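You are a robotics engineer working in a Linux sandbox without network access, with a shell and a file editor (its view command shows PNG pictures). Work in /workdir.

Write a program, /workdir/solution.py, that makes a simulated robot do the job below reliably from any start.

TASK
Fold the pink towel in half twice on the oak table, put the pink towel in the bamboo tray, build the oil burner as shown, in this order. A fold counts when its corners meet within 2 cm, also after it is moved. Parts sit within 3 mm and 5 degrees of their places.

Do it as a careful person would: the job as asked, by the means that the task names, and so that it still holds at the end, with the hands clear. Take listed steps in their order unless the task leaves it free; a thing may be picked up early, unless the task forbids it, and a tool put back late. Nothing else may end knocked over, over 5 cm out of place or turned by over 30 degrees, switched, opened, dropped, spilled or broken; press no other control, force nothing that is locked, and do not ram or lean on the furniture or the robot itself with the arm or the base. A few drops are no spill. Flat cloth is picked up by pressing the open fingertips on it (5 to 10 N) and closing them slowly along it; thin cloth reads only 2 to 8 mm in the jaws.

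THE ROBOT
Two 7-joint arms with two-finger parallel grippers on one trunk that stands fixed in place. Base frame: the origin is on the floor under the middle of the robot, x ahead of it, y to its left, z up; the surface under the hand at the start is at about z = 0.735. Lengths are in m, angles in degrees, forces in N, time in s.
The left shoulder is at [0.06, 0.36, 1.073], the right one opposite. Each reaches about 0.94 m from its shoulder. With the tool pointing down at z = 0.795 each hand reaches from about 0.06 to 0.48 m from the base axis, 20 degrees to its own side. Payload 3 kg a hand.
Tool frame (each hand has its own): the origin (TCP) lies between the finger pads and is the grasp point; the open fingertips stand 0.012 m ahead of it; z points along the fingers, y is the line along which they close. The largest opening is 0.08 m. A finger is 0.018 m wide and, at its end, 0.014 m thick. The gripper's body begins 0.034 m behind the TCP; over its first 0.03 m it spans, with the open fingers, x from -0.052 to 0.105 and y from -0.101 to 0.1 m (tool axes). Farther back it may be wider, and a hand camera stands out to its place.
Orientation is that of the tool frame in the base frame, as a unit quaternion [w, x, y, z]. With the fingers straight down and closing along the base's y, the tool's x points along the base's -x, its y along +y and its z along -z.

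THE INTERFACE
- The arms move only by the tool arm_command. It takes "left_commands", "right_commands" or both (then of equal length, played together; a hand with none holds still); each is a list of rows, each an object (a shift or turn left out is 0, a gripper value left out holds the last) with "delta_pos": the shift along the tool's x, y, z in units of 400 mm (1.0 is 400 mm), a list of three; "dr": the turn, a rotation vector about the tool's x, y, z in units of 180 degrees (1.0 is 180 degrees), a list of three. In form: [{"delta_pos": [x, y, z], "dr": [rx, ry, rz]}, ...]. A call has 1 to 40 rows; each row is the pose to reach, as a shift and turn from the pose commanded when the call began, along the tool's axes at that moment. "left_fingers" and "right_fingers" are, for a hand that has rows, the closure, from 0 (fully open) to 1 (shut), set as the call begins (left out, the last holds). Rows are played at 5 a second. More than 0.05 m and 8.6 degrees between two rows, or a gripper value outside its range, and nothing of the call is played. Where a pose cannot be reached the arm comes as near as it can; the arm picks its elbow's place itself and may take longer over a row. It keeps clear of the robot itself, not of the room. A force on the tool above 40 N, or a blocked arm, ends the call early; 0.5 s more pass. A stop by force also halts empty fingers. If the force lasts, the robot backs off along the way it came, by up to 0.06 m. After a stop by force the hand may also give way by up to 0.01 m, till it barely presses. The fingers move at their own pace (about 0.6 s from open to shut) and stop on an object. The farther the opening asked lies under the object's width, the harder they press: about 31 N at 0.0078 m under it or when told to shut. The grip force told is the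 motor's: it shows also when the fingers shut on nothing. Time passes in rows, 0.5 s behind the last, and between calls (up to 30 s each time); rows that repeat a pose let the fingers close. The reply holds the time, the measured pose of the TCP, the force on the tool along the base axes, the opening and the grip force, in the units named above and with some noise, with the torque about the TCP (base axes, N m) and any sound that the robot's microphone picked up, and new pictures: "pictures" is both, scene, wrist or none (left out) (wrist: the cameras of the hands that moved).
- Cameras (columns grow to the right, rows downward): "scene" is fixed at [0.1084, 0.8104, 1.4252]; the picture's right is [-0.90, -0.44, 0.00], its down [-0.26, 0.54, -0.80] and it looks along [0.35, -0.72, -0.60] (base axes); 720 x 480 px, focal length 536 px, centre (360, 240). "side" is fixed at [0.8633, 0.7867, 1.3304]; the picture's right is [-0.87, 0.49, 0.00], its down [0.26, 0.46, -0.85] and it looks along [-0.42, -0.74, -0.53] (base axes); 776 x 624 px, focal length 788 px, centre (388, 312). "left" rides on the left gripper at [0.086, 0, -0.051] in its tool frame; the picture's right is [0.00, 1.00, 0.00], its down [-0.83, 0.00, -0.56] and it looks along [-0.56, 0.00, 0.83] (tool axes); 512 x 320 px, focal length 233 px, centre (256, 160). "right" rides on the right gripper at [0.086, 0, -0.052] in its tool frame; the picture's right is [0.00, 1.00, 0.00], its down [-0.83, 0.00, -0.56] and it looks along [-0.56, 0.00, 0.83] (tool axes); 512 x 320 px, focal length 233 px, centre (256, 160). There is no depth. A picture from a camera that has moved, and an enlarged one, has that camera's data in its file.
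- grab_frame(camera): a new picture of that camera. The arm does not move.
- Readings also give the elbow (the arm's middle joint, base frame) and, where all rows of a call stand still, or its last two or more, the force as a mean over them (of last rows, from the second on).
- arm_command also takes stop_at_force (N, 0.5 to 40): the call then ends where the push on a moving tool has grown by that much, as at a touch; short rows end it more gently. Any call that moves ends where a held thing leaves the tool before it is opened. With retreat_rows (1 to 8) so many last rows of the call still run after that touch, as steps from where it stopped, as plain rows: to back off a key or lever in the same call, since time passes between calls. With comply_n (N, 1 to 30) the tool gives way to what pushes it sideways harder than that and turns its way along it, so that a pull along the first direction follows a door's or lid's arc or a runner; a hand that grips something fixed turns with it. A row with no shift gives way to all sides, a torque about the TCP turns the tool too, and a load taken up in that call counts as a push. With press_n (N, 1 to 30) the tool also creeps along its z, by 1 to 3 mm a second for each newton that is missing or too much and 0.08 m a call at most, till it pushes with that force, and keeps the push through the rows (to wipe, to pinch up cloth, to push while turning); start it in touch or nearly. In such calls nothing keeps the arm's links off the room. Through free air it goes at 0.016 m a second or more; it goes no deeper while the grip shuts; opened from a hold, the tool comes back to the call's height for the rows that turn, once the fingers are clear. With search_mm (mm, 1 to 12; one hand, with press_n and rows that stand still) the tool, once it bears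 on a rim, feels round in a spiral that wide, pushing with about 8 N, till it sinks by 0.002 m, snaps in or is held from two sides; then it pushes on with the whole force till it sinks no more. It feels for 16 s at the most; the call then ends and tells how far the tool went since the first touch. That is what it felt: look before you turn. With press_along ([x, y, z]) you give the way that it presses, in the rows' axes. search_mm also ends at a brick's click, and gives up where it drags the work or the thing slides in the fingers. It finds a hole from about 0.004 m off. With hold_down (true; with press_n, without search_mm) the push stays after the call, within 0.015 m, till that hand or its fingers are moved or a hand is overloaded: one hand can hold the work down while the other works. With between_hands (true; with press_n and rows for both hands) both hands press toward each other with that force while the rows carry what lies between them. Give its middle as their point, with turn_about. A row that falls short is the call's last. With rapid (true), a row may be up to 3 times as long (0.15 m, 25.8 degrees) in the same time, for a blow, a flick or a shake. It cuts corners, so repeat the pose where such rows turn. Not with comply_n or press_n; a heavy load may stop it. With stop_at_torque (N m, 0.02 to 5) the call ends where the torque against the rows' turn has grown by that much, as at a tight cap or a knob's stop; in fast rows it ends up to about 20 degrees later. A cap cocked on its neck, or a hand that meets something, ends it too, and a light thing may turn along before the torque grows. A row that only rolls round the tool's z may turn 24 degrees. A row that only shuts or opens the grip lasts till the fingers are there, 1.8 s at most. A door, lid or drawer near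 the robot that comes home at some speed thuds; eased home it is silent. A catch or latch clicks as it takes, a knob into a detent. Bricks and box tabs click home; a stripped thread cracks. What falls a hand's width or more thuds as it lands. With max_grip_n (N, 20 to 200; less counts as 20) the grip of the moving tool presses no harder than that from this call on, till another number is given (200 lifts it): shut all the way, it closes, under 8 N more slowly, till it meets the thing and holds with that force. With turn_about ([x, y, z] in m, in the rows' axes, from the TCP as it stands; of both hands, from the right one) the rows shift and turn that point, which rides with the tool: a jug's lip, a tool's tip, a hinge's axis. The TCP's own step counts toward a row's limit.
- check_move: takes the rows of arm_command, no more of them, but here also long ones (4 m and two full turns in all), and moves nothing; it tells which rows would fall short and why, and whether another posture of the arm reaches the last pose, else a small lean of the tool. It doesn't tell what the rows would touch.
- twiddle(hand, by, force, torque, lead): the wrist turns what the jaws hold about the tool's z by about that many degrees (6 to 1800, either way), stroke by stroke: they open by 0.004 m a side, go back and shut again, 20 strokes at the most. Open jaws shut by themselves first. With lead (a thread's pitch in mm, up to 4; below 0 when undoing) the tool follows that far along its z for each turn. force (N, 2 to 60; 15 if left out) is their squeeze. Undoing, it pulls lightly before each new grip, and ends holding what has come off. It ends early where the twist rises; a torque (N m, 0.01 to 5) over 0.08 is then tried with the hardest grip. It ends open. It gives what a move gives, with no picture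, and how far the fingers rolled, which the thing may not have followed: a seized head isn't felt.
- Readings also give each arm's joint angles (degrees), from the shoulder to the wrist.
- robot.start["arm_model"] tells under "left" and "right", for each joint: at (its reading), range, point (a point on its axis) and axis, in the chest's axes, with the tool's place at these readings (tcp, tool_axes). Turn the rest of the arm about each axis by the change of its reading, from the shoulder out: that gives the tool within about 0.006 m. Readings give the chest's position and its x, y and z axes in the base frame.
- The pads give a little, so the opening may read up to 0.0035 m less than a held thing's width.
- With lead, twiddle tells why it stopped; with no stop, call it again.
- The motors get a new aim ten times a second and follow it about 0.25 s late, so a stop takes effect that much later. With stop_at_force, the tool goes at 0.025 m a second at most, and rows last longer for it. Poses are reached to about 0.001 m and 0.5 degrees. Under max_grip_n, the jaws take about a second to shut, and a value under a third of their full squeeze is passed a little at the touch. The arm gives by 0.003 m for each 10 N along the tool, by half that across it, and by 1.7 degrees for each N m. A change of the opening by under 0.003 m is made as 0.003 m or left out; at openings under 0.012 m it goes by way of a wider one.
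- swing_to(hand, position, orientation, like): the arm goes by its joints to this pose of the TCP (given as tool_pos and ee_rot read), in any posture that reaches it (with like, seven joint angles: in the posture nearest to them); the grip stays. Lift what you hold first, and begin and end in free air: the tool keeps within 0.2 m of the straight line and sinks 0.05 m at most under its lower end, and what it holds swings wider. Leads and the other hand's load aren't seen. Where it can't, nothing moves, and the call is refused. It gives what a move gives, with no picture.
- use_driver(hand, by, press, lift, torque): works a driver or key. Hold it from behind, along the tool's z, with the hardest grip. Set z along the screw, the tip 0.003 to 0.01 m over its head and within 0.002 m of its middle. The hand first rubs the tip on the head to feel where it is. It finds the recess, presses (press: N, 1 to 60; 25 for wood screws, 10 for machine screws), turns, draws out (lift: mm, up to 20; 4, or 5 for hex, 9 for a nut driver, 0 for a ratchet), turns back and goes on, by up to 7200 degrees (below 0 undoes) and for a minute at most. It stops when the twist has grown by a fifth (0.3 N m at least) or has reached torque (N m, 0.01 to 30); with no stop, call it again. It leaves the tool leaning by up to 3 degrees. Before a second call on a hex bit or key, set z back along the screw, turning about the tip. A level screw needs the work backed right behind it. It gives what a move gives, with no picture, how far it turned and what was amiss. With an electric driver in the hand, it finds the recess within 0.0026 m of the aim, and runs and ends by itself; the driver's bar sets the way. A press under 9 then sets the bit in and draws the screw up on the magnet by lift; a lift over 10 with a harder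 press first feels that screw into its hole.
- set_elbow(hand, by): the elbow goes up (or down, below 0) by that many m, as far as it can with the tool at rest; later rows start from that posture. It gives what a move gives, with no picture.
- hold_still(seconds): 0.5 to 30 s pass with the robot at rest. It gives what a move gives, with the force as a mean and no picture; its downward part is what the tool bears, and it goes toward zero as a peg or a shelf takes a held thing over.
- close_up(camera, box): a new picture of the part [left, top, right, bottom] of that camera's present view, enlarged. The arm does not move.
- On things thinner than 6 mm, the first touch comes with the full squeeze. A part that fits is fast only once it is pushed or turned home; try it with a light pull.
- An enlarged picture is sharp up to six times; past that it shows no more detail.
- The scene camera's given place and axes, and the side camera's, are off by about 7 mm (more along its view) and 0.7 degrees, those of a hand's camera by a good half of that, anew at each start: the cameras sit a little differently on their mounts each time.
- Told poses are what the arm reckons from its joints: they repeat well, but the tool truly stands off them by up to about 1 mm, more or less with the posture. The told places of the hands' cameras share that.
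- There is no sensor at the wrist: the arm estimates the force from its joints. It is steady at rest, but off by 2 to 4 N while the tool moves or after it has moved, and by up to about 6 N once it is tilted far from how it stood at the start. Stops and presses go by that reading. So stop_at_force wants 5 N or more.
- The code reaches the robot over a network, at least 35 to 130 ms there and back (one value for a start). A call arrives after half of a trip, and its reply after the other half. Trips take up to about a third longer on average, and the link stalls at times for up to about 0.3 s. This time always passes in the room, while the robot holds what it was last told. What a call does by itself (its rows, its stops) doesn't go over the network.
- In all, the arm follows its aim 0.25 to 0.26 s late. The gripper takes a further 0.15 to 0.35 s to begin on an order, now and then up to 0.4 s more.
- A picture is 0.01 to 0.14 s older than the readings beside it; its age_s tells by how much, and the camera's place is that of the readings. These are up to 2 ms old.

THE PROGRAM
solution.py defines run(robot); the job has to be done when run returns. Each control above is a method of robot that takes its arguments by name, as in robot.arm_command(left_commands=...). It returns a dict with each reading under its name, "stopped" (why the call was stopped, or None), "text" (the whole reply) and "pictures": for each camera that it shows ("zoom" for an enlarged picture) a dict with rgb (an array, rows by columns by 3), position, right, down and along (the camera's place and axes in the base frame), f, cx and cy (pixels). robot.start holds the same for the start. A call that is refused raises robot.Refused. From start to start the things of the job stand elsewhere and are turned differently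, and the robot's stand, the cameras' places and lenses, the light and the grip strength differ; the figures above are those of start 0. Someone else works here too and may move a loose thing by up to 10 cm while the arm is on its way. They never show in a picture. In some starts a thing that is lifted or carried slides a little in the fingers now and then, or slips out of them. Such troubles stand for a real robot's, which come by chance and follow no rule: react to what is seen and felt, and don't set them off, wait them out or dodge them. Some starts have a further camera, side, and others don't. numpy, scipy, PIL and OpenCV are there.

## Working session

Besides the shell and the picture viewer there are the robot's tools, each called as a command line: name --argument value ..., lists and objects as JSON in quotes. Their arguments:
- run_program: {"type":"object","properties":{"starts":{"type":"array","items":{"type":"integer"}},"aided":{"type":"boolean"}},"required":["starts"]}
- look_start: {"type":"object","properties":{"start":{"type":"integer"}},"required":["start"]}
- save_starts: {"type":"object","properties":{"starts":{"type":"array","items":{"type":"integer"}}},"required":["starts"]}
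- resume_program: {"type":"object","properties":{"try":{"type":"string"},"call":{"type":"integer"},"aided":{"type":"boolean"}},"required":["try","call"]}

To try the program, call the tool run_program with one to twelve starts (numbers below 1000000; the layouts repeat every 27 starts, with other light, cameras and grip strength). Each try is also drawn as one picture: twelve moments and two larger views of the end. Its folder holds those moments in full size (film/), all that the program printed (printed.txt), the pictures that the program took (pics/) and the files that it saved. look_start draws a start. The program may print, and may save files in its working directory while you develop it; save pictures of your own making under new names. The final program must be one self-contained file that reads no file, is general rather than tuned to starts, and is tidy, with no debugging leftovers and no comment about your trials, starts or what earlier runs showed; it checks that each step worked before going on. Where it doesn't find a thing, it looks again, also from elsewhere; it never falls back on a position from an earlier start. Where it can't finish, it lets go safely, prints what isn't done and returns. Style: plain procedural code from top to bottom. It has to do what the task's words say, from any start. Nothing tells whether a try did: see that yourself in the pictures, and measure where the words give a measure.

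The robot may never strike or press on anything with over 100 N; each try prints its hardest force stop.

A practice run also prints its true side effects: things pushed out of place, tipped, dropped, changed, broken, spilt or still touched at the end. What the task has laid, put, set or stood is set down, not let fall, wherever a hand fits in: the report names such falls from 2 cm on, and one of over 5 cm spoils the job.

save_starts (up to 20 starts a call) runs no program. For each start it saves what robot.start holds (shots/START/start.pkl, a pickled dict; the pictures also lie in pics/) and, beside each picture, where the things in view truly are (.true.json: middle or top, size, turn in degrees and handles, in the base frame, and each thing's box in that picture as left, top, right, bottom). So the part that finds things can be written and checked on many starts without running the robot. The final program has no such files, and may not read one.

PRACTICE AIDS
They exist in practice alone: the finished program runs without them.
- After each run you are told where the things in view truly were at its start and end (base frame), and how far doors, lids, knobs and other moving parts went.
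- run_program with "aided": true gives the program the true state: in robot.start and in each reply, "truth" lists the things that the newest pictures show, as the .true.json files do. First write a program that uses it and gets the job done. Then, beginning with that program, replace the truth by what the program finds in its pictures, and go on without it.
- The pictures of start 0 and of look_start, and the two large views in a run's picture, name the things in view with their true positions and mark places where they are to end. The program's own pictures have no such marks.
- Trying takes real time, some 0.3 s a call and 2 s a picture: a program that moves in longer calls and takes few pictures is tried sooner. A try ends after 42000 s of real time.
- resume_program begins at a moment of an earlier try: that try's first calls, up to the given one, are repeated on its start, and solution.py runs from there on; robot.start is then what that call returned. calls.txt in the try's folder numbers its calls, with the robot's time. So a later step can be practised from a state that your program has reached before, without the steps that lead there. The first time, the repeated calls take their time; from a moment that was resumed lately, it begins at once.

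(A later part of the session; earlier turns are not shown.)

```bash
cd /workdir && cat src/c_see.py src/d_fit.py
```

```text
# ---------------------------------------------------------------- cameras

def project(view, points):
    d = np.asarray(points, float) - view['position']
    depth = np.maximum(d @ view['along'], 1e-3)
    return np.stack([view['cx'] + view['f'] * (d @ view['right']) / depth,
                     view['cy'] + view['f'] * (d @ view['down']) / depth], -1)


def rays(view, pixels):
    pixels = np.asarray(pixels, float)
    return (view['along'] + (pixels[..., :1] - view['cx']) / view['f'] * view['right']
            + (pixels[..., 1:] - view['cy']) / view['f'] * view['down'])


def locate(view, pixels, z):
    """Where the rays through these pixels meet the level z."""
    ray = rays(view, pixels)
    return view['position'] + ray * (z - view['position'][2]) / np.minimum(ray[..., 2:], -1e-3)


def sample(image, pixels):
    """The image's values at pixels (any shape by 2); NaN outside it."""
    flat = np.asarray(pixels, np.float32).reshape(-1, 2) - 0.5
    count = len(flat)
    grid = np.pad(flat, ((0, -count % 512), (0, 0))).reshape(-1, 512, 2)
    values = cv2.remap(image, grid, None, cv2.INTER_LINEAR, borderValue=(np.nan,) * 4)
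    return values.reshape(-1, *image.shape[2:])[:count].reshape(*np.shape(pixels)[:-1], *image.shape[2:])


def fill_hull(mask, view, points):
    cv2.fillConvexPoly(mask, cv2.convexHull(project(view, points).round().astype(np.int32)), 1)


def finger_mask(view):
    """The pixels that the fingers hide."""
    p, R = view['tool']
    mask = np.zeros(view['rgb'].shape[:2], np.uint8)
    for side in (-1, 1):
        corners = [(x * wide, side * (view['gap'] / 2 + y), z) for z, wide, thick in ((0.013, 0.0105, 0.0155), (-0.04, 0.014, 0.03))
                   for x in (-1, 1) for y in (-0.0015, thick)]
        fill_hull(mask, view, p + np.array(corners) @ R.T)
    return mask > 0


def on_table(points, margin=0.0):
    depth, across = points[..., 0] - world['front'], points[..., 1] - world['middle']
    return (depth > margin) & (depth < 0.68 - margin) & (np.abs(across) < 0.6 - margin)


def pixel_grid(view):
    rows, columns = view['rgb'].shape[:2]
    return np.stack(np.meshgrid(np.arange(columns) + 0.5, np.arange(rows) + 0.5), -1)


# ---------------------------------------------------------------- seeing the towel

def pinkness(view):
    r, g, b = cv2.split(cv2.GaussianBlur(view['rgb'].astype(np.float32), (0, 0), 0.8))
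    return (r - g - 1.3 * np.abs(g - b)) / (r + 30)


def towel_mask(view):
    pink = pinkness(view)
    pink[~on_table(locate(view, pixel_grid(view), TABLE), -0.05)] = -1
    core = ndimage.binary_opening(pink > 0.13, iterations=2)
    loose = ndimage.binary_opening(pink > 0.03)
    labels, count = ndimage.label(loose)
    if not core.any():
        return core
    loose = ndimage.binary_fill_holes(labels == 1 + np.argmax(ndimage.sum(core, labels, range(1, count + 1))))
    level = ndimage.maximum_filter(ndimage.median_filter(pink, 3), 7) / 2 - 0.04
    return loose & (ndimage.binary_erosion(loose, iterations=3) | (pink > level))


def towel_outline(view, z=TABLE + 0.003):
    """The towel's outline, counter-clockwise in steps of 2 mm, or None; also whether all of it is in view."""
    mask = towel_mask(view)
    if mask.sum() < 300:
        return None, False
    hidden = finger_mask(view)
    hidden[[0, -1]] = hidden[:, [0, -1]] = True
    whole = not (ndimage.binary_dilation(mask, iterations=2) & hidden).any()
    fine = cv2.resize(cv2.GaussianBlur(mask.astype(np.float32), (0, 0), 0.7), None, fx=3, fy=3) > 0.45
    contour = max(cv2.findContours(fine.astype(np.uint8), cv2.RETR_EXTERNAL, cv2.CHAIN_APPROX_NONE)[0], key=len)
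    points = locate(view, (contour[:, 0] + 0.5) / 3, z)
    points = ndimage.uniform_filter1d(points, 7, axis=0, mode='wrap')
    if signed_area(points) < 0:
        points = points[::-1]
    run = np.r_[0, np.cumsum(np.linalg.norm(np.diff(points, axis=0), axis=1))]
    steps = np.arange(0, run[-1], 0.002)
    return np.stack([np.interp(steps, run, points[:, k]) for k in range(3)], 1), whole


def signed_area(points):
    x, y = points[:, 0], points[:, 1]
    return float(x @ np.roll(y, -1) - y @ np.roll(x, -1)) / 2


def outline_corners(edge):
    """Convex corners of an outline as (index, how much like a corner of flat cloth it is)."""
    def turn(reach):
        a, b = edge - np.roll(edge, reach, 0), np.roll(edge, -reach, 0) - edge
        return np.degrees(np.arctan2(a[:, 0] * b[:, 1] - a[:, 1] * b[:, 0], (a * b).sum(1)))

    near, far = turn(5), turn(16)
    peaks = np.nonzero((near + far == ndimage.maximum_filter1d(near + far, 31, mode='wrap')) & (far > 40))[0]
    return [(i, min(near[i], far[i], 80) / 80 - max(0, abs(near[i] - far[i]) - 12) / 80 - max(0, far[i] - 110) / 60) for i in peaks]


def corner_at(edge, index):
    """The tip of a corner, where its two sides meet, and the directions of the next side and the one before."""
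    sides = [edge[(index + way * np.arange(3, 18)) % len(edge)] for way in (1, -1)]
    ahead, behind = (unit(side[8:].mean(0) - side[:7].mean(0)) for side in sides)
    middles = [side.mean(0) for side in sides]
    run = np.linalg.lstsq(np.stack([ahead, -behind], 1), middles[1] - middles[0], rcond=None)[0][0]
    tip = middles[0] + run * ahead
    return (tip if apart(tip, edge[index]) < 0.008 else edge[index]), ahead, behind


def corner_near(edge, guess, reach):
    """The outline's corner that is nearest to a guess, or None."""
    corners = [] if edge is None else [index for index, _ in outline_corners(edge) if apart(edge[index], guess) < reach]
    return corner_at(edge, min(corners, key=lambda index: apart(edge[index], guess))) if corners else None


def box_of(edge):
    """The smallest rectangle round an outline (corners from the near right on), its sides and how full it is."""
    corners = cv2.boxPoints(cv2.minAreaRect(edge[:, :2].astype(np.float32) * 1000)) / 1000
    corners = np.array(sorted((at(p, TABLE) for p in corners), key=lambda p: bearing(p - at(corners.mean(0), TABLE))))
    sides = sorted(apart(corners[1], corners[k]) for k in (0, 2))
    return corners, sides[::-1], signed_area(edge) / np.prod(sides)


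def hem_pairs(edge):
    """Pairs of corners that may end one hem, the likeliest first, as (score, first index, second index)."""
    corners, pairs = outline_corners(edge), []
    for i, first in corners:
        for j, second in corners:
            run = np.roll(edge, -i, 0)[:(j - i) % len(edge) + 1]
            length = apart(edge[i], edge[j])
            if 0.15 < length < 0.42:
                bulge = np.abs(np.cross(run - edge[i], unit(edge[j] - edge[i]))[:, 2]).max()
                detour = len(run) * 0.002 / length - 1
                across = abs(edge[i, 1] - edge[j, 1])
                pairs.append((first + second + 2 * length + 4 * across - 12 * bulge - 2 * detour, i, j))
    return sorted(pairs, reverse=True)


# ---------------------------------------------------------------- fitting shapes to edges

def channel(view, weights):
    """A mix of the colours, smoothed a little."""
    return cv2.GaussianBlur(view['rgb'].astype(np.float32) @ np.array(weights, np.float32), (0, 0), 0.6)


def circle(centre, radius, count=40):
    """Points of a level circle and its direction at each; a radius under 0 makes it a hole."""
    out = ring((0, 0, 0), 1, count)
    return centre + abs(radius) * out, np.sign(radius) * np.cross(UP, out)


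def line(a, b, count=12):
    return np.linspace(a, b, count), np.tile(unit(np.subtract(b, a)), (count, 1))


def joined(*curves):
    return tuple(np.concatenate(part) for part in zip(*curves))


def rounded(centre, yaw, length, width, radius):
    """The outline of a level rectangle with round corners."""
    corners, curves = rectangle(centre, yaw, length - 2 * radius, width - 2 * radius), []
    for k in range(4):
        out = np.array([heading(yaw + 90 * k + angle) for angle in np.linspace(0, 90, 2 + int(radius / 0.004))])
        a, b = corners[k], corners[(k + 1) % 4]
        curves += [(a + radius * out, np.cross(UP, out)),
                   line(a + radius * out[-1], b + radius * out[-1], int(apart(a, b) / 0.007))]
    return joined(*curves)


def cylinder(foot, radius, low, high, eye):
    """What is seen of an upright cylinder: the near arc of its foot, its two sides and its top."""
    toward = bearing(eye - foot)
    half = np.degrees(np.arccos(min(radius / max(apart(eye, foot), 1e-6), 0.99)))
    near = np.array([heading(toward + angle) for angle in np.linspace(-half, half, 14)])
    arc, count = foot + UP * low + radius * near, 2 + int((high - low) / 0.004)
    return [(arc, np.cross(UP, near)), *(line(p, p + UP * (high - low), count) for p in arc[[0, -1]]),
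            circle(foot + UP * high, radius)]


def tones(view):
    """The picture on a log scale, with NaN where the fingers or parts in the way hide it."""
    image = np.log(cv2.GaussianBlur(view['rgb'].astype(np.float32), (0, 0), 0.6) + 25)
    if 'gap' in view:
        hidden = finger_mask(view).astype(np.uint8)
        for kind, foot in view.get('in the way', []):
            ends = [ring(foot + UP * z, PARTS[kind]['radius'] + 0.003) for z in (0.006, PARTS[kind]['height'])]
            fill_hull(hidden, view, np.concatenate(ends))
        image[hidden > 0] = np.nan
    return image


def edge_score(view, image, edges, span, shifts=ORIGIN):
    """How well the picture's edges follow the curves (0 to 1), for each shift of them."""
    points, along = edges
    tangent = project(view, points + 1e-4 * along) - project(view, points)
    tangent *= span / np.linalg.norm(tangent, axis=1, keepdims=True)
    pixels = project(view, points + shifts)
    across, beside = (np.linalg.norm(sample(image, pixels - d) - sample(image, pixels + d), axis=-1)
                      for d in (tangent[:, ::-1] * (1, -1), tangent))
    fit = (across - beside) / np.sqrt(across ** 2 + beside ** 2 + 0.15 ** 2)
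    return np.nansum(fit, -1) / np.sqrt(len(points) * np.maximum(np.isfinite(fit).sum(-1), 1))


def shift_grid(reach, rise=0.0):
    steps, levels = np.arange(-reach, reach + 1e-5, 0.001), np.arange(-rise, rise + 1e-5, 0.001)
    return np.stack(np.meshgrid(steps, steps, levels), -1).reshape(-1, 1, 3)


def climb(score, start, steps):
    """The parameters near start with the best score, and that score."""
    best = optimize.minimize(lambda x: -score(start + x * steps), np.zeros(len(steps)), method='Nelder-Mead', options=dict(
        initial_simplex=np.vstack([np.zeros(len(steps)), np.eye(len(steps))]), xatol=0.03, fatol=1e-3))
    return start + best.x * steps, -best.fun


def fit_shape(view, shape, place, reach, yaws=(0,)):
    """Fit shape(place, yaw) to a picture, within reach of a place. Returns the place, the yaw and the score."""
    image, shifts = tones(view), shift_grid(reach)
    scores = np.array([edge_score(view, image, shape(place, yaw), 1.5, shifts) for yaw in yaws])
    turn, shift = np.unravel_index(np.argmax(scores), scores.shape)
    best, score = climb(lambda x: edge_score(view, image, shape(at(x, place[2]), x[2]), 0.8),
                        at(place + shifts[shift, 0], yaws[turn]), np.array([0.0007, 0.0007, 0.7]))
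    return at(best, place[2]), best[2], score


def part_edges(kind, foot, eye):
    if kind == 'tealight':
        return circle(foot + UP * 0.016, 0.019)
    if kind == 'dish':
        return joined(*cylinder(foot, 0.0288, 0.0075, 0.021, eye))
    if kind == 'chimney':
        return joined(*cylinder(foot, 0.029, 0, 0.068, eye), circle(foot + UP * 0.068, 0.0248))
    return joined(*cylinder(foot, 0.0122, 0.0005, 0.033, eye)[:3], *cylinder(foot, 0.0094, 0.045, 0.0603, eye)[1:])


def fit_part(view, kind, foot, reach):
    foot, _, score = fit_shape(view, lambda place, yaw: part_edges(kind, place, view['position']), foot, reach)
    return foot, score


def base_edges(centre, yaw):
    return joined(rounded(centre, yaw, 0.17, 0.0796, 0.0375), circle(centre, -0.0297),
                  *(circle(centre + side * 0.06 * heading(yaw), -0.0132, 24) for side in (-1, 1)))


def pad_edges(opening):
    """The outlines of the two dark finger pads in the tool frame."""
    edges = np.array([[(9, 1, 9.4), (9, 6, 9.4)], [(9, 9.2, 7.4), (9, 8.6, -4.1)], [(7, 8.6, -5.1), (-7, 8.6, -5.1)],
                      [(-9, 6, -5.1), (-9, 1, -5.1)], [(0, -3.7, 0.5), (2, -3.7, 3)]]) / 1000 + (0, opening / 2, 0)
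    return joined(*(line(b, a, 8) for a, b in edges), *(line(a, b, 8) for a, b in edges * (1, -1, 1)))


def mounted(picture, tool, mount):
    """The picture of a hand's camera, placed by the tool's pose and the camera's mount (x, y, z, roll)."""
    p, R = tool
    along = unit([-0.5623, 0, 0.8269])
    right = Rotation.from_rotvec(along * mount[3]).apply([0, 1, 0])
    return dict(picture, tool=tool, position=p + R @ mount[:3], along=R @ along, right=R @ right, down=R @ np.cross(along, right))


def fit_mount(picture, opening):
    """Where the camera sits on its hand, from the place of the finger pads in its picture, and the fit's score."""
    image, edges, tool = tones(picture), pad_edges(opening), (ORIGIN, np.eye(3))
    shifts = shift_grid(0.014, 0.014)
    scores = edge_score(mounted(picture, tool, np.r_[CAMERA, 0]), image, edges, 1.5, shifts)
    return climb(lambda mount: edge_score(mounted(picture, tool, mount), image, edges, 0.8),
                 np.r_[CAMERA - shifts[np.argmax(scores), 0], 0], np.array([0.0005, 0.0005, 0.0005, 0.005]))


# ---------------------------------------------------------------- searching the table

def table_map(z):
    x, y = np.meshgrid(np.arange(0.1, 1.2, CELL), np.arange(-0.8, 0.8, CELL), indexing='ij')
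    return np.stack([x, y, np.full_like(x, z)], -1)


def hidden_mask(view):
    """The pixels that show the fingers or the leaflet."""
    mask = finger_mask(view).astype(np.uint8)
    if 'leaflet' in world:
        sheet = leaflet_points(0.01)
        sheet = sheet[(sheet - view['position']) @ view['along'] > 0.02]
        if len(sheet):
            fill_hull(mask, view, sheet)
    return mask > 0


def from_above(views, weights, z):
    """A colour mix of each view as a map of the level z; NaN where the view shows nothing of it."""
    grid = table_map(z)
    return np.array([sample(np.where(hidden_mask(view), np.nan, channel(view, weights)), project(view, grid)) for view in views])


def seen_mean(maps):
    return np.nansum(maps, 0) / np.maximum(np.isfinite(maps).sum(0), 1)


def match(maps, shape, yaws=(0,)):
    """For each place on the map, how well the maps fall across the outline shape(yaw), and the best yaw."""
    slopes = np.array([np.gradient(cv2.GaussianBlur(level, (5, 5), 0.9)) for level in maps])
    slopes = seen_mean(slopes / np.sqrt((slopes ** 2).sum(1, keepdims=True) + 3 ** 2)).astype(np.float32)
    scores = []
    for yaw in yaws:
        points, along = shape(yaw)
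        cells = np.round(points[:, :2] / CELL).astype(int)
        half = np.abs(cells).max(0)
        kernel = np.zeros((*(2 * half + 1), 2), np.float32)
        np.add.at(kernel, tuple((cells + half).T), np.cross(UP, along)[:, :2] / len(points))
        scores.append(sum(cv2.filter2D(slopes[k], -1, kernel[..., k], borderType=cv2.BORDER_CONSTANT) for k in (0, 1)))
    return np.max(scores, 0), np.array(yaws, float)[np.argmax(scores, 0)]


def find_shape(views, weights, z, shape, yaws=(0,)):
    """The place, yaw and score of the best match of a level outline."""
    score, yaw = match(from_above(views, weights, z), shape, yaws)
    grid = table_map(z)
    if 'front' in world:
        score[~on_table(grid)] = -1
    best = np.unravel_index(np.argmax(score), score.shape)
    return grid[best], yaw[best], score[best]


def table_edges(yaw):
    """The table's front edge and the near halves of its sides, round the middle of the front edge."""
    a, b, c, d = np.array([(0.4, 0.61, 0), (-0.01, 0.61, 0), (-0.01, -0.61, 0), (0.4, -0.61, 0)])
    return joined(line(a, b, 40), line(b, c, 80), line(c, d, 40))


def leaflet_edge(yaw):
    return line(0.21 * heading(yaw + 90), -0.21 * heading(yaw + 90), 60)


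def tray_edges(yaw):
    return rounded(ORIGIN, yaw, 0.27, 0.22, 0.012)


def bamboo_edges(yaw):
    inner, along = rounded(ORIGIN, yaw, 0.268, 0.214, 0.01)
    return joined(rounded(ORIGIN, yaw, 0.284, 0.23, 0.015), (inner, -along))
```

```bash
cd /workdir && cat src/e_survey.py src/f_parts.py
```

```text
# ---------------------------------------------------------------- looking

def placed(hand, picture, tool):
    return dict(mounted(picture, tool, state[hand + ' mount']), gap=gap(hand))


def snap(hand, name=''):
    view = placed(hand, call('grab_frame', camera=hand)['pictures'][hand], pose(hand))
    keep(name, hand, view)  # DEV
    return view


def look_at(hand, target, distance, name='', yaws=(0, -30, 30, -60, 60, -90, 90)):
    """Take a picture from above, with the target clear of the fingers."""
    park(OTHER[hand])
    points, stands = obstacles(), []
    for yaw in yaws:
        for pitch in (21, 30, 10, 40, 0, -10, -20):
            R = down(yaw, pitch)
            p = target - R @ (distance * unit([-0.365, 0, 0.931]) + CAMERA)
            stands.append((strain(hand, p, R) + max(0, 0.02 - clearance(p, R, 0.08, points)), len(stands), p, R))
    travel({hand: min(stands)[2:]}, 0.9, rest=1)
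    return snap(hand, name)


def survey():
    """Calibrate the hands' cameras and find the table, the leaflet and the bamboo tray."""
    shots = [(hand, state['now']['pictures'][hand], pose(hand)) for hand in HANDS]
    for stands in (((0.62, 0.3, 30), (0.52, 0.25, 5), (0.42, 0.33, 30)), ((0.48, 0.42, 35), (0.55, 0.18, 20), (0.68, 0.22, 0))):
        for x, y, pitch in stands:
            travel({hand: (np.array([x, y * SIDE[hand], 1.12]), down(0, pitch)) for hand in HANDS}, 1.05, rest=2)
            shots += [(hand, call('grab_frame', camera=hand)['pictures'][hand], pose(hand)) for hand in HANDS]
        for hand in HANDS:
            state[hand + ' mount'] = np.median([fit_mount(picture, gap(hand))[0] for by, picture, _ in shots if by == hand], 0)
        views = [placed(*shot) for shot in shots]
        for (hand, _, _), view in zip(shots, views): keep('survey', hand, view)  # DEV
        world.clear()
        edge, _, table = find_shape(views, (1, 0, 0), TABLE, table_edges)
        world.update(front=edge[0], middle=edge[1])
        foot, yaw, leaflet = find_shape(views, (-0.7, 0, 1), TABLE, leaflet_edge, np.arange(-24, 25, 1.5))
        world['leaflet'] = foot, yaw
        centre, yaw, bamboo = find_shape(views, (0.3, 0.4, 0.3), TABLE + 0.02, bamboo_edges, np.arange(-9, 10, 3))
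        world['bamboo'] = centre, yaw
        note_survey(table, leaflet, bamboo)  # DEV
        if table > 0.4 and leaflet > 0.7 and bamboo > 0.3:
            return
    raise Trouble('the table, the leaflet or the bamboo tray was not found')


def level_at(p):
    """The height of what a loose part stands on."""
    return TABLE + 0.004 * (inside(p, *world['tray'], 0.27, 0.22) > 0)


def amber_map(views):
    """How much of a bottle's amber glass is seen above each place on the table."""
    maps = []
    for view in views:
        r, g, b = cv2.split(cv2.GaussianBlur(view['rgb'].astype(np.float32), (0, 0), 0.6))
        amber = np.clip(np.minimum(6 * (r - 1.45 * g), 12 * (g - 1.1 * b)) / (r + 20), 0, 1)
        amber *= on_table(locate(view, pixel_grid(view), TABLE), -0.008) & ~ndimage.binary_dilation(towel_mask(view), iterations=4)
        amber[hidden_mask(view)] = np.nan
        maps += [ndimage.maximum_filter(ndimage.gaussian_filter(sample(amber, project(view, table_map(z))), 1.5, truncate=2), 5)
                 for z in (0.745, 0.758, 0.772)]
    return seen_mean(np.array(maps))


def likeliest_part(views, kind, taken):
    """The likeliest place of a kind of part, away from those taken, and its score."""
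    shape, grid = PARTS[kind], table_map(TABLE)
    if kind == 'bottle':
        hints = amber_map(views)
    else:
        rim = circle(ORIGIN, shape['radius'])
        hints = match(from_above(views, shape['colour'], TABLE + 0.002 + shape['height']), lambda yaw: rim)[0]
    hints[~on_table(grid) | (inside(grid, *world['bamboo'], 0.284, 0.23) > -0.015)] = 0
    fits = [(grid[0, 0], 0)]
    for _ in range(5):
        cell = np.unravel_index(np.argmax(hints), hints.shape)
        guess = at(grid[cell], level_at(grid[cell]))
        fits += [(foot, score * np.sqrt(max(hints[cell], 0))) for foot, score in (fit_part(view, kind, guess, 0.012) for view in views)
                 if all(apart(foot, part['foot']) > PARTS[part['kind']]['radius'] + 0.01 for part in taken)]
        hints[np.linalg.norm(grid - grid[cell], axis=2) < 0.03] = 0
    return max(fits, key=lambda fit: fit[1])


def move_base(centre, yaw):
    """Note a new place of the base; the parts that are built in go with it."""
    before, was = world.get('base', (centre, yaw))
    turn = (yaw - was + 90) % 180 - 90
    for part in world['parts']:
        if part['built']:
            part['foot'] = centre + Rotation.from_euler('z', turn, degrees=True).apply(part['foot'] - before)
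    world['base'] = centre, was + turn


def find_parts():
    """Find the parts tray, the base and all the parts that are not yet built in."""
    built = [part for part in world.get('parts', []) if part['built']]
    missing = sorted(ORDER[len(built):], key=lambda kind: -PARTS[kind]['radius'])
    park('right')
    views = []
    for stands in (((0.2, 0.42), (0.32, 0.42), (0.32, 0.15), (0.2, 0.15)), ((0.1, 0.0), (0.38, 0.0), (0.38, 0.3), (0.1, 0.3))):
        world['parts'] = list(built)
        for depth, across in stands:
            p = np.array([np.clip(world['front'] + depth, 0.42, 0.66), world['middle'] + across, 1.04])
            travel({'left': (p, down(0, 30))}, 1.04, {'left': 0.08}, rest=2)
            views.append(snap('left', 'parts'))
        *world['tray'], tray = find_shape(views, (-1, 0, 0.5), TABLE + 0.009, tray_edges, np.arange(-90, 90, 2))
        centre, yaw, base = find_shape(views, TEAL, TABLE + 0.018, lambda yaw: base_edges(ORIGIN, yaw), np.arange(-90, 90, 3))
        move_base(centre, yaw)
        scores = [tray, base]
        for kind in missing:
            foot, score = likeliest_part(views, kind, world['parts'])
            world['parts'].append(dict(kind=kind, foot=foot, built=False))
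            scores.append(score)
        note_parts(scores)  # DEV
        if min(scores) > 0.3:
            return
    raise Trouble('not all parts of the oil burner were found')


# ---------------------------------------------------------------- handling the burner's parts

def grip_point(kind, foot, R):
    """Where the hand holds an upright part; a tilted hand holds it higher, to keep its fingertips clear."""
    shape = PARTS[kind]
    return foot + UP * (shape['height'] - shape['depth'] + 0.012 * (abs(R[2, 2]) - 1) + 0.009 * abs(R[2, 0]))


def jaws(kind, play_room):
    return min(0.08, 2 * (PARTS[kind]['held'] + play_room))


def best_yaw(hand, kind, foot, pitch, opening, points):
    """The orientation with the most room round a part, as (merit, orientation); the merit is below 0 if there is none."""
    options = [(-1, None)]
    for yaw in SIDE[hand] * np.arange(-220, 101, 10):
        R = down(yaw, pitch)
        p = grip_point(kind, foot, R)
        if max(strain(hand, p + UP * z, R) for z in (0, 0.06, 0.12)) < 0.005:
            room = min(clearance(p + UP * z, R, opening, points) for z in (0, 0.03, 0.06))
            options.append((-1 if room < 0.003 else 0.01 + min(room, 0.015) - abs(yaw + 40 * SIDE[hand]) * 2e-5 - abs(pitch) * 1e-4, R))
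    return max(options, key=lambda option: option[0])


def plan_carry(part, goal):
    """A hand and its orientations for picking a part up and for setting it down at the goal, or None."""
    kind, points = part['kind'], obstacles(part)
    for hand in HANDS:
        plans = []
        for pitch in (0, 10, -10, 20, -20, 30, -30, 40):
            pick = best_yaw(hand, kind, part['foot'], pitch, jaws(kind, 0.012), points)
            put = best_yaw(hand, kind, goal, pitch, jaws(kind, 0.006), points)
            if min(pick[0], put[0]) > 0:
                plans.append((pick[0] + put[0], pick[1], put[1]))
        if plans:
            return hand, *max(plans, key=lambda plan: plan[0])[1:]
    return None


def holds(hand, kind):
    return abs(gap(hand) - 2 * PARTS[kind]['held'] + 0.0015) < 0.004


def pick_up(part, hand, R):
    """Look closely at a part and grip it. False if it is not where it was."""
    kind = part['kind']
    park(OTHER[hand])
    travel({hand: (grip_point(kind, part['foot'], R) + UP * 0.06, R)}, 0.9, {hand: jaws(kind, 0.012)}, rest=1)
    foot, score = fit_part(snap(hand, 'pre ' + kind), kind, part['foot'], 0.014)
    note_fit('pre', kind, foot, score)  # DEV
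    if score < 0.42:
        return False
    part['foot'], p = foot, grip_point(kind, foot, R)
    if move({hand: (p + UP * 0.035, R)}) and move({hand: (p, R)}, step=0.005, stop_at_force=8):
        foot, score = fit_part(snap(hand, 'at ' + kind), kind, foot, 0.002)
        note_fit('at', kind, foot, score)  # DEV
        if score > 0.35 and apart(foot, p) < 0.004:
            stay([hand], 1, {hand: 0}, max_grip_n=20)
            if holds(hand, kind):
                return True
            stay([hand], 1, {hand: jaws(kind, 0.012)})
    rise([hand], 0.06)
    return False


def set_down(part, hand, R, foot, seated):
    """Lower the held part till it bears, feel for its seat if it stands high, and let go."""
    p = grip_point(part['kind'], foot, R)
    if move({hand: (p + UP * 0.015, R)}, step=0.01, rest=1):
        move({hand: (p - UP * 0.004, R)}, step=0.0015, stop_at_force=5)
    note_depth(hand, p)  # DEV
    if seated and pose(hand)[0][2] > p[2] + 0.003 and holds(hand, part['kind']):
        stay([hand], 3, press_n=6, search_mm=5, press_along=(R.T @ -UP).tolist())
        note_depth(hand, p)  # DEV
    part['foot'] = at(pose(hand)[0], foot[2])
    stay([hand], 1, {hand: jaws(part['kind'], 0.006)})
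    rise([hand], 0.05)


def carry(part, goal, seated=False):
    """Take a part to the place goal(). False if there is no way to; after a mishap the parts are found anew."""
    plan = plan_carry(part, goal())
    if plan is None:
        return False
    hand, pick, put = plan
    kind = part['kind']
    note_plan(part, plan)  # DEV
    if pick_up(part, hand, pick):
        over = grip_point(kind, goal(), put) + UP * 0.03
        if travel({hand: (over, put)}, pose(hand)[0][2] + 0.025, rest=1, load=part) and holds(hand, kind):
            if not seated or find_seat(part, hand, put, goal):
                set_down(part, hand, put, goal(), seated)
                return True
        let_go(hand)
    find_parts()
    return True


def let_go(hand):
    """Open a hand, after lowering what it holds till it bears."""
    if 0.012 < gap(hand) < 0.07 and state['now'][hand + '_grip_force'] > 8:
        p, R = pose(hand)
        move({hand: (at(p, TABLE + 0.015), R)}, step=0.003, stop_at_force=6)
    stay([hand], 1, {hand: min(0.08, gap(hand) + 0.02)})
    rise([hand], 0.05)


def free_spots(part, beyond):
    """Places left of y = beyond where a part can wait, the nearest first."""
    radius, points = PARTS[part['kind']]['radius'], obstacles(part)
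    points = points[points[:, 2] < 0.83]
    others = [other['foot'] for other in world['parts'] if other is not part]
    spots = [np.array([world['front'] + depth, world['middle'] + across, 0.0])
             for depth in np.arange(0.08, 0.5, 0.02) for across in np.arange(0.0, 0.55, 0.02)]
    spots = [at(p, level_at(p)) for p in spots
             if p[1] > beyond and strain('left', at(p, 0.83), down(-40)) == 0
             and np.linalg.norm((points - p)[:, :2], axis=1).min() > radius + 0.014
             and inside(p, *world['base'], 0.17, 0.08) < -radius - 0.04 and all(apart(p, foot) > 0.085 for foot in others)]
    return sorted(spots, key=lambda p: apart(p, part['foot']))


def set_aside(part, beyond):
    if not any(carry(part, lambda: spot) for spot in free_spots(part, beyond)[:40:3]):
        raise Trouble('the ' + part['kind'] + ' cannot be moved')


def make_room():
    """Move the parts that stand where the towel and the hands that fold it have to go."""
    def limit(part):
        shape = PARTS[part['kind']]
        return fold_place()[1] + LONG / 2 + shape['radius'] + (0.115 if shape['height'] > 0.03 else 0.04)

    for _ in range(12):
        in_the_way = [part for part in world['parts'] if part['foot'][1] < limit(part)
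                      and part['foot'][0] - PARTS[part['kind']]['radius'] < fold_place()[0] + 0.33]
        if not in_the_way:
            return
        part = max(in_the_way, key=lambda part: part['foot'][1])
        set_aside(part, limit(part) + 0.01)
    raise Trouble('no room could be made for the towel')


# ---------------------------------------------------------------- building the burner

def seat_for(kind):
    """Where the foot of the next part of this kind belongs."""
    centre, yaw = world['base']
    if kind != 'bottle':
        return centre + UP * (0.0545 if kind == 'dish' else -0.006)
    taken = sum(part['built'] and part['kind'] == 'bottle' for part in world['parts'])
    return centre + (-0.06 if taken else 0.06) * heading(yaw) - UP * 0.006


def fit_base(view, part=None):
    """Refine the base's place from a picture, leaving out what the parts hide. True if it is seen there."""
    view = dict(view, **{'in the way': [(other['kind'], other['foot']) for other in world['parts'] if other['built'] or other is part]})
    centre, yaw, score = fit_shape(view, base_edges, world['base'][0], 0.012, world['base'][1] + np.arange(-6, 7, 3))
    note_base(centre, yaw, score)  # DEV
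    if score > 0.5:
        move_base(centre, yaw)
    return score > 0.25


def inspect_base(hand, part=None):
    """Look at the base from its long side, searching for it if it has moved. Returns the picture."""
    for _ in range(3):
        centre, yaw = world['base']
        yaws = sorted((yaw + 90 + turn for turn in (-360, -180, 0, 180)), key=lambda yaw: abs(yaw + 40 * SIDE[hand]))[:2]
        view = look_at(hand, centre, 0.2, 'base', [yaw + turn for turn in (0, 30, -30) for yaw in yaws])
        if fit_base(view, part):
            return view
        views = [view, look_at(hand, centre, 0.36, 'base')]
        move_base(*find_shape(views, TEAL, centre[2], lambda yaw: base_edges(ORIGIN, yaw), np.arange(-90, 90, 3))[:2])
    raise Trouble('the base of the oil burner was not found')


def find_seat(part, hand, R, goal):
    """With a part held over its seat, check the base's place once more and follow it. False if the part is lost."""
    kind = part['kind']
    part['foot'] = pose(hand)[0] - grip_point(kind, ORIGIN, R)
    if fit_base(snap(hand, 'over ' + kind), part):
        return True
    inspect_base(hand)
    return travel({hand: (grip_point(kind, goal(), R) + UP * 0.03, R)}, 0.85, rest=1, load=part) and holds(hand, kind)


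def sits(view, part, seat):
    foot, score = fit_part(view, part['kind'], seat, 0.012)
    note_fit('seated', part['kind'], foot, score, seat)  # DEV
    return score > 0.35 and apart(foot, seat) < 0.0025


def build_in(kind):
    """Put one part of this kind in its place on the base and see that it sits."""
    for _ in range(6):
        part = min((part for part in world['parts'] if part['kind'] == kind and not part['built']),
                   key=lambda part: apart(part['foot'], seat_for(kind)))
        if not carry(part, lambda: seat_for(kind), seated=True):
            set_aside(part, -1)
        view = inspect_base('left', part)
        if any(part is other for other in world['parts']) and sits(view, part, seat_for(kind)):
            part.update(foot=seat_for(kind), built=True)
            return
    raise Trouble('the ' + kind + ' does not sit in its place')


def build_burner():
    find_parts()
    inspect_base('left')
    for kind in ORDER:
        build_in(kind)
```

```bash
cd /workdir && cat dev/hooks.py dev/devlib.py dev/mk.sh dev/lg.sh dev/pk.py dev/off.py; head -c 600 dev/layouts.py; ls runs | tail -5; ls runs/$(ls runs | tail -1)
```

```text
PICS=[]
def keep(name,hand,view):
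    r=state.get('last',{}); v=dict(view,hand=hand); v['png']=cv2.imencode('.png',v.pop('rgb'))[1].tobytes()
    PICS.append((name,v,r.get('truth'),{k:x for k,x in state['now'].items() if k not in('pictures','truth','text','arm_model')},dict(state.get('lay',{}),call=state.get('calls'),world={k:x for k,x in copy.deepcopy(world).items() if k!='heap'})))
    if name in('spread','strip','packet','tray','half','top'):
        t=truth('pink towel')
        if t:
            c=np.array(t[0]['own_corners']); state['c']=c
            if name=='strip':
                l=np.argsort(-c[:,1]); d=[c[a]-c[b] if c[a,2]>c[b,2] else c[b]-c[a] for a,b in((0,3),(1,2))]
                if c[0,1]<c[1,1]: d=d[::-1]
                print(f"@{state['calls']} STRIP top-bottom L {mm(d[0])} R {mm(d[1])}")
            elif name in('packet','tray'):
                o=c[np.argsort(c[:,2])]; print(f"@{state['calls']} {name.upper()} spread {mm([max(apart(p,q) for p in c for q in c)])} :",' '.join(mm(p-o[0]) for p in o[1:]),'| centre-tray',mm((t[0]['centre']-world['bamboo'][0])[:2]))
            elif name=='spread': print(f"@{state['calls']} t={state['now']['t']} spread: open {t[0]['lies_open']}",' '.join(mm((p-fold_place())[:2]) for p in c))
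def dump(): pickle.dump(PICS,open('pics.pkl','wb'))
def truth(name=None): return [x for x in state.get('last',{}).get('truth') or [] if name in (None,x['name'])]
_call=call
def call(name,**a):
    state['calls']=state.get('calls',0)+1; r=_call(name,**a)
    if r.get('pictures'): state['last']=r
    return r
def lay(name): return [t for t in LAYOUTS[state['lay']['n']] if t['name']==name]
def guess_layout(T):
    return min(LAYOUTS,key=lambda s:sum(min([apart(t.get('centre',t.get('top')),u.get('centre',u.get('top'))) for u in LAYOUTS[s] if u['name']==t['name']] or [0]) for t in T))
def note_survey(*sc):
    o=f'survey {np.round(sc,2)}'
    if 'lay' in state:
        b=lay('bamboo tray')[0]; b=np.array(b.get('top') or b['centre']); o+=f" layout {state['lay']['n']} table {mm([world['front']-b[0]+.2,world['middle']-b[1]-.345])} bamboo {mm((world['bamboo'][0]-b)[:2])}"
        for t in lay('oil burner leaflet'): o+=f" leaflet {mm((world['leaflet'][0]-t['centre']+.0965*heading(t['yaw']+90))[:2])}"
    print(o)
def note_parts(sc): print(f"@{state['calls']} parts",np.round(sc,2))
def near_true(kind,p):
    c=[t for t in truth() if KIND.get(t['name'])==kind]
    return min(c,key=lambda t:apart(t['centre'],p)) if c else None
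def note_fit(tag,kind,foot,score,seat=None):
    t=near_true(kind,foot); e=apart(foot,t['centre']) if t else 0
    if seat is not None:
        B=truth('burner base'); o=''
        if t and B: o=f" true: tilt {t['tilt']} foot {t['foot_top_z'][0]} r {mm([apart(t['centre'],B[0]['centre'])])}"
        print(f"  {kind} seat off {mm1([apart(foot,seat)])} q {score:.2f}"+o)
    elif score<.5 or e>.0025: print(f"  {tag} {kind} q {score:.2f} err {mm1([e])}",t and t['tilt'])
def note_plan(part,plan): print(f"@{state['calls']} {part['kind']} {plan[0][0]} yaws {yaw_of(plan[0],plan[1]):.0f},{yaw_of(plan[0],plan[2]):.0f} pitch {np.degrees(np.arcsin(plan[1][2,0])):.0f}",end=' ')
def note_depth(hand,p): print('dz',mm1([pose(hand)[0][2]-p[2]]),end=' ')
def note_base(c,yaw,score):
    B=truth('burner base'); print(f"[base {score:.2f} {mm1([apart(c,B[0]['centre'])]) if B else ''}]",end='')
def note_grip(tag,h): print(f"  @{state['calls']} taut {mm([apart(pose('left')[0],pose('right')[0])])} gaps {mm1([gap(h) for h in HANDS])}" if tag=='taut' else f"@{state['calls']} {tag} gap {mm1([gap(h)])} z {mm(pose(h)[0][2:])}")
def note_shift(h,s,m): print(f"  {h[0]} shift {mm(s[:2])} ({mm1([np.median(m)])})",end=' ')
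def note_hem(score,a,b,flat,qa,qb,grasps): print(f"  hem {score:.2f} {mm((a-fold_place())[:2])} {mm((b-fold_place())[:2])} len {mm([apart(a,b)])} q {qa:.2f} {qb:.2f} flat {flat} hands {len(grasps)}")
def note_half(cs):
    c=state.get('c'); print('  half',[None if k is None else mm((k[0]-fold_place())[:2])+('' if c is None else ' err '+mm((k[0]-min(c,key=lambda p:np.linalg.norm(p-k[0])))[:2])) for k in cs])
def note_box(sides,fill): print(f'  box {mm(sides)} fill {fill:.2f}')
_run=run
def run(robot):
    if robot.start.get('truth'): state['lay']={'n':guess_layout(robot.start['truth'])}
    try: _run(robot)
    except Exception: print(traceback.format_exc())
    finally: print('END t',state['now']['t'],'calls',state.get('calls')); dump()
import builtins, pickle, time, copy, traceback, warnings
_LOG=open('log.txt','w')
def print(*a,**k): builtins.print(*a,**k,file=_LOG,flush=True)
def mm(v): return ','.join(f'{x*1000:.0f}' for x in v)
def mm1(v): return ','.join(f'{x*1000:.1f}' for x in v)
def extra(r): return ' '.join(l for l in r['text'].split('\n') if not l.startswith(('left_','right_','chest','t:','left joints','right joints','head pan','stops so far')))
def log_reply(r,options={}):
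    e=extra(r).replace('; the commanded pose is now the measured one','').replace(' (the readings are from after the stop)','')
    if e and not ('stop_at_force' in options and 'limit' not in e and 'left the tool' not in e and 'reach' not in e): print(f"  [@{state.get('calls')} {e[:250]}]")
KIND={'unlit tealight':'tealight','burner chimney':'chimney','oil dish':'dish','geranium oil bottle':'bottle'}
#!/bin/bash
cd /workdir; cat src/a_head.py dev/devlib.py "$@" > solution.py; python3 -c "import ast;ast.parse(open('/workdir/solution.py').read())"
#!/bin/bash
# lg.sh runs width maxlines
cd /workdir; for d in $(ls -d runs/* | tail -${1:-1}); do echo $d; cat $d/log.txt | sed 's/; the commanded pose.*//; s/stopped in row//; s/out of reach, approached as far as the arm can/UNREACHED/' | cut -c1-${2:-190} | head -${3:-45}; done
import pickle,glob,cv2,numpy as np,sys
sys.path.insert(0,'/workdir/dev')
from mont import mont
def load(run):
    out=[]
    for n,v,t,now,lay in pickle.load(open(run+'/pics.pkl','rb')):
        v=dict(v); v['rgb']=cv2.imdecode(np.frombuffer(v.pop('png'),np.uint8),1); v.update(name=n,truth=t,now=now,lay=lay,run=run); out.append(v)
    return out
if __name__=='__main__':
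    # pk.py glob cols width names(comma) [from to]
    V=[v for r in sorted(glob.glob('/workdir/runs/'+sys.argv[1])) for v in load(r) if any(v['name'].startswith(k) for k in sys.argv[4].split(','))]
    if len(sys.argv)>5: V=V[int(sys.argv[5]):int(sys.argv[6])]
    mont([v['rgb'][:,:,::-1].copy() for v in V],'/workdir/tmp/a.png',int(sys.argv[2]),int(sys.argv[3]),labels=[v['run'].split('start')[1]+' '+v['name'] for v in V]); print(len(V))
# offline access to the solution's parts
import sys,glob; sys.path.insert(0,'/workdir/dev')
from pk import load
from mont import mont
from layouts import LAYOUTS
for f in sorted(glob.glob('/workdir/src/[a-e]_*.py')): exec(compile(open(f).read(),f,'exec'))
def mm(v): return ','.join(f'{x*1000:.0f}' for x in v)
def mm1(v): return ','.join(f'{x*1000:.1f}' for x in v)
KIND={'unlit tealight':'tealight','burner chimney':'chimney','oil dish':'dish','geranium oil bottle':'bottle'}
def prep(v):
    h=v['hand']; state['now']=v['now']
    if 'tool' not in v: v['tool']=pose(h); v['gap']=gap(h)
    for k in('position','right','down','along'): v[k]=np.array(v[k],float)
    L=LAYOUTS[v['lay']['n']]; b=[t for t in L if t['name']=='bamboo tray'][0]; b=np.array(b.get('top') or b['centre'])
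    world.update(bamboo=(at(b,.755),0),front=b[0]-.2,middle=b[1]+.345); return v
def views(pat,*names):
    for r in sorted(glob.glob('/workdir/runs/'+pat)):
        try: V=load(r)
        except FileNotFoundError: continue
        for v in V:
            if not names or v['name'].startswith(names): yield prep(v)
def bgr(v): return v['rgb'][:,:,::-1].copy()
def draw(im,v,P,col=(255,0,0),closed=True):
    cv2.polylines(im,[((project(v,P)-.5)*16).round().astype(np.int32)],closed,col,1,cv2.LINE_AA,4)
def label(im,v,P,s,col=(255,0,0)):
    u,w=project(v,P); cv2.circle(im,(int(u),int(w)),3,col,1); cv2.putText(im,s,(int(u)+4,int(w)),0,.4,col)
def tag(v): return v['run'].split('/')[-1].replace('_start','/')+' '+v['name']

def true_of(v,name):
    return [t for t in LAYOUTS[v['lay']['n']] if t['name']==name]
_M={}
def calibrated(V):
    out=[]
    for v in V:
        k=(v['run'],v['hand'])
        if k not in _M:
            m,q=fit_mount({k:x for k,x in v.items() if k!='gap'},v['gap']); _M[k]=m
            if q<.4: print('weak mount',k,q)
        out.append(mounted(v,v['tool'],_M[k]))
    return out
LAYOUTS={0: [{'name': 'pink towel', 'centre': [0.484, -0.147, 0.753], 'own_corners': [[0.47, -0.075, 0.738], [0.367, -0.191, 0.738], [0.59, -0.236, 0.739], [0.556, -0.022, 0.741]]}, {'name': 'bamboo tray', 'top': [0.445, -0.435, 0.74], 'yaw': -90.0}, {'name': 'burner base', 'centre': [0.614, 0.238, 0.746], 'yaw': -92.0, 'foot_top_z': [0.739, 0.753]}, {'name': 'unlit tealight', 'centre': [0.39, 0.401, 0.743], 'yaw': -6.0, 'foot_top_z': [0.735, 0.751]}, {'name': 'burner chimney', 'centre': [0.358, -0.028, 0.769], 'yaw': 52.0, 'foot_top_z': [0.735, 0.803]}, {'name': 'oil dish', 'centre': [0.312, 024_start8
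025_start2
025_start8
026_start2
026_start8
calls.txt
film
film.png
log.txt
pics
pics.pkl
printed.txt
solution.py
```

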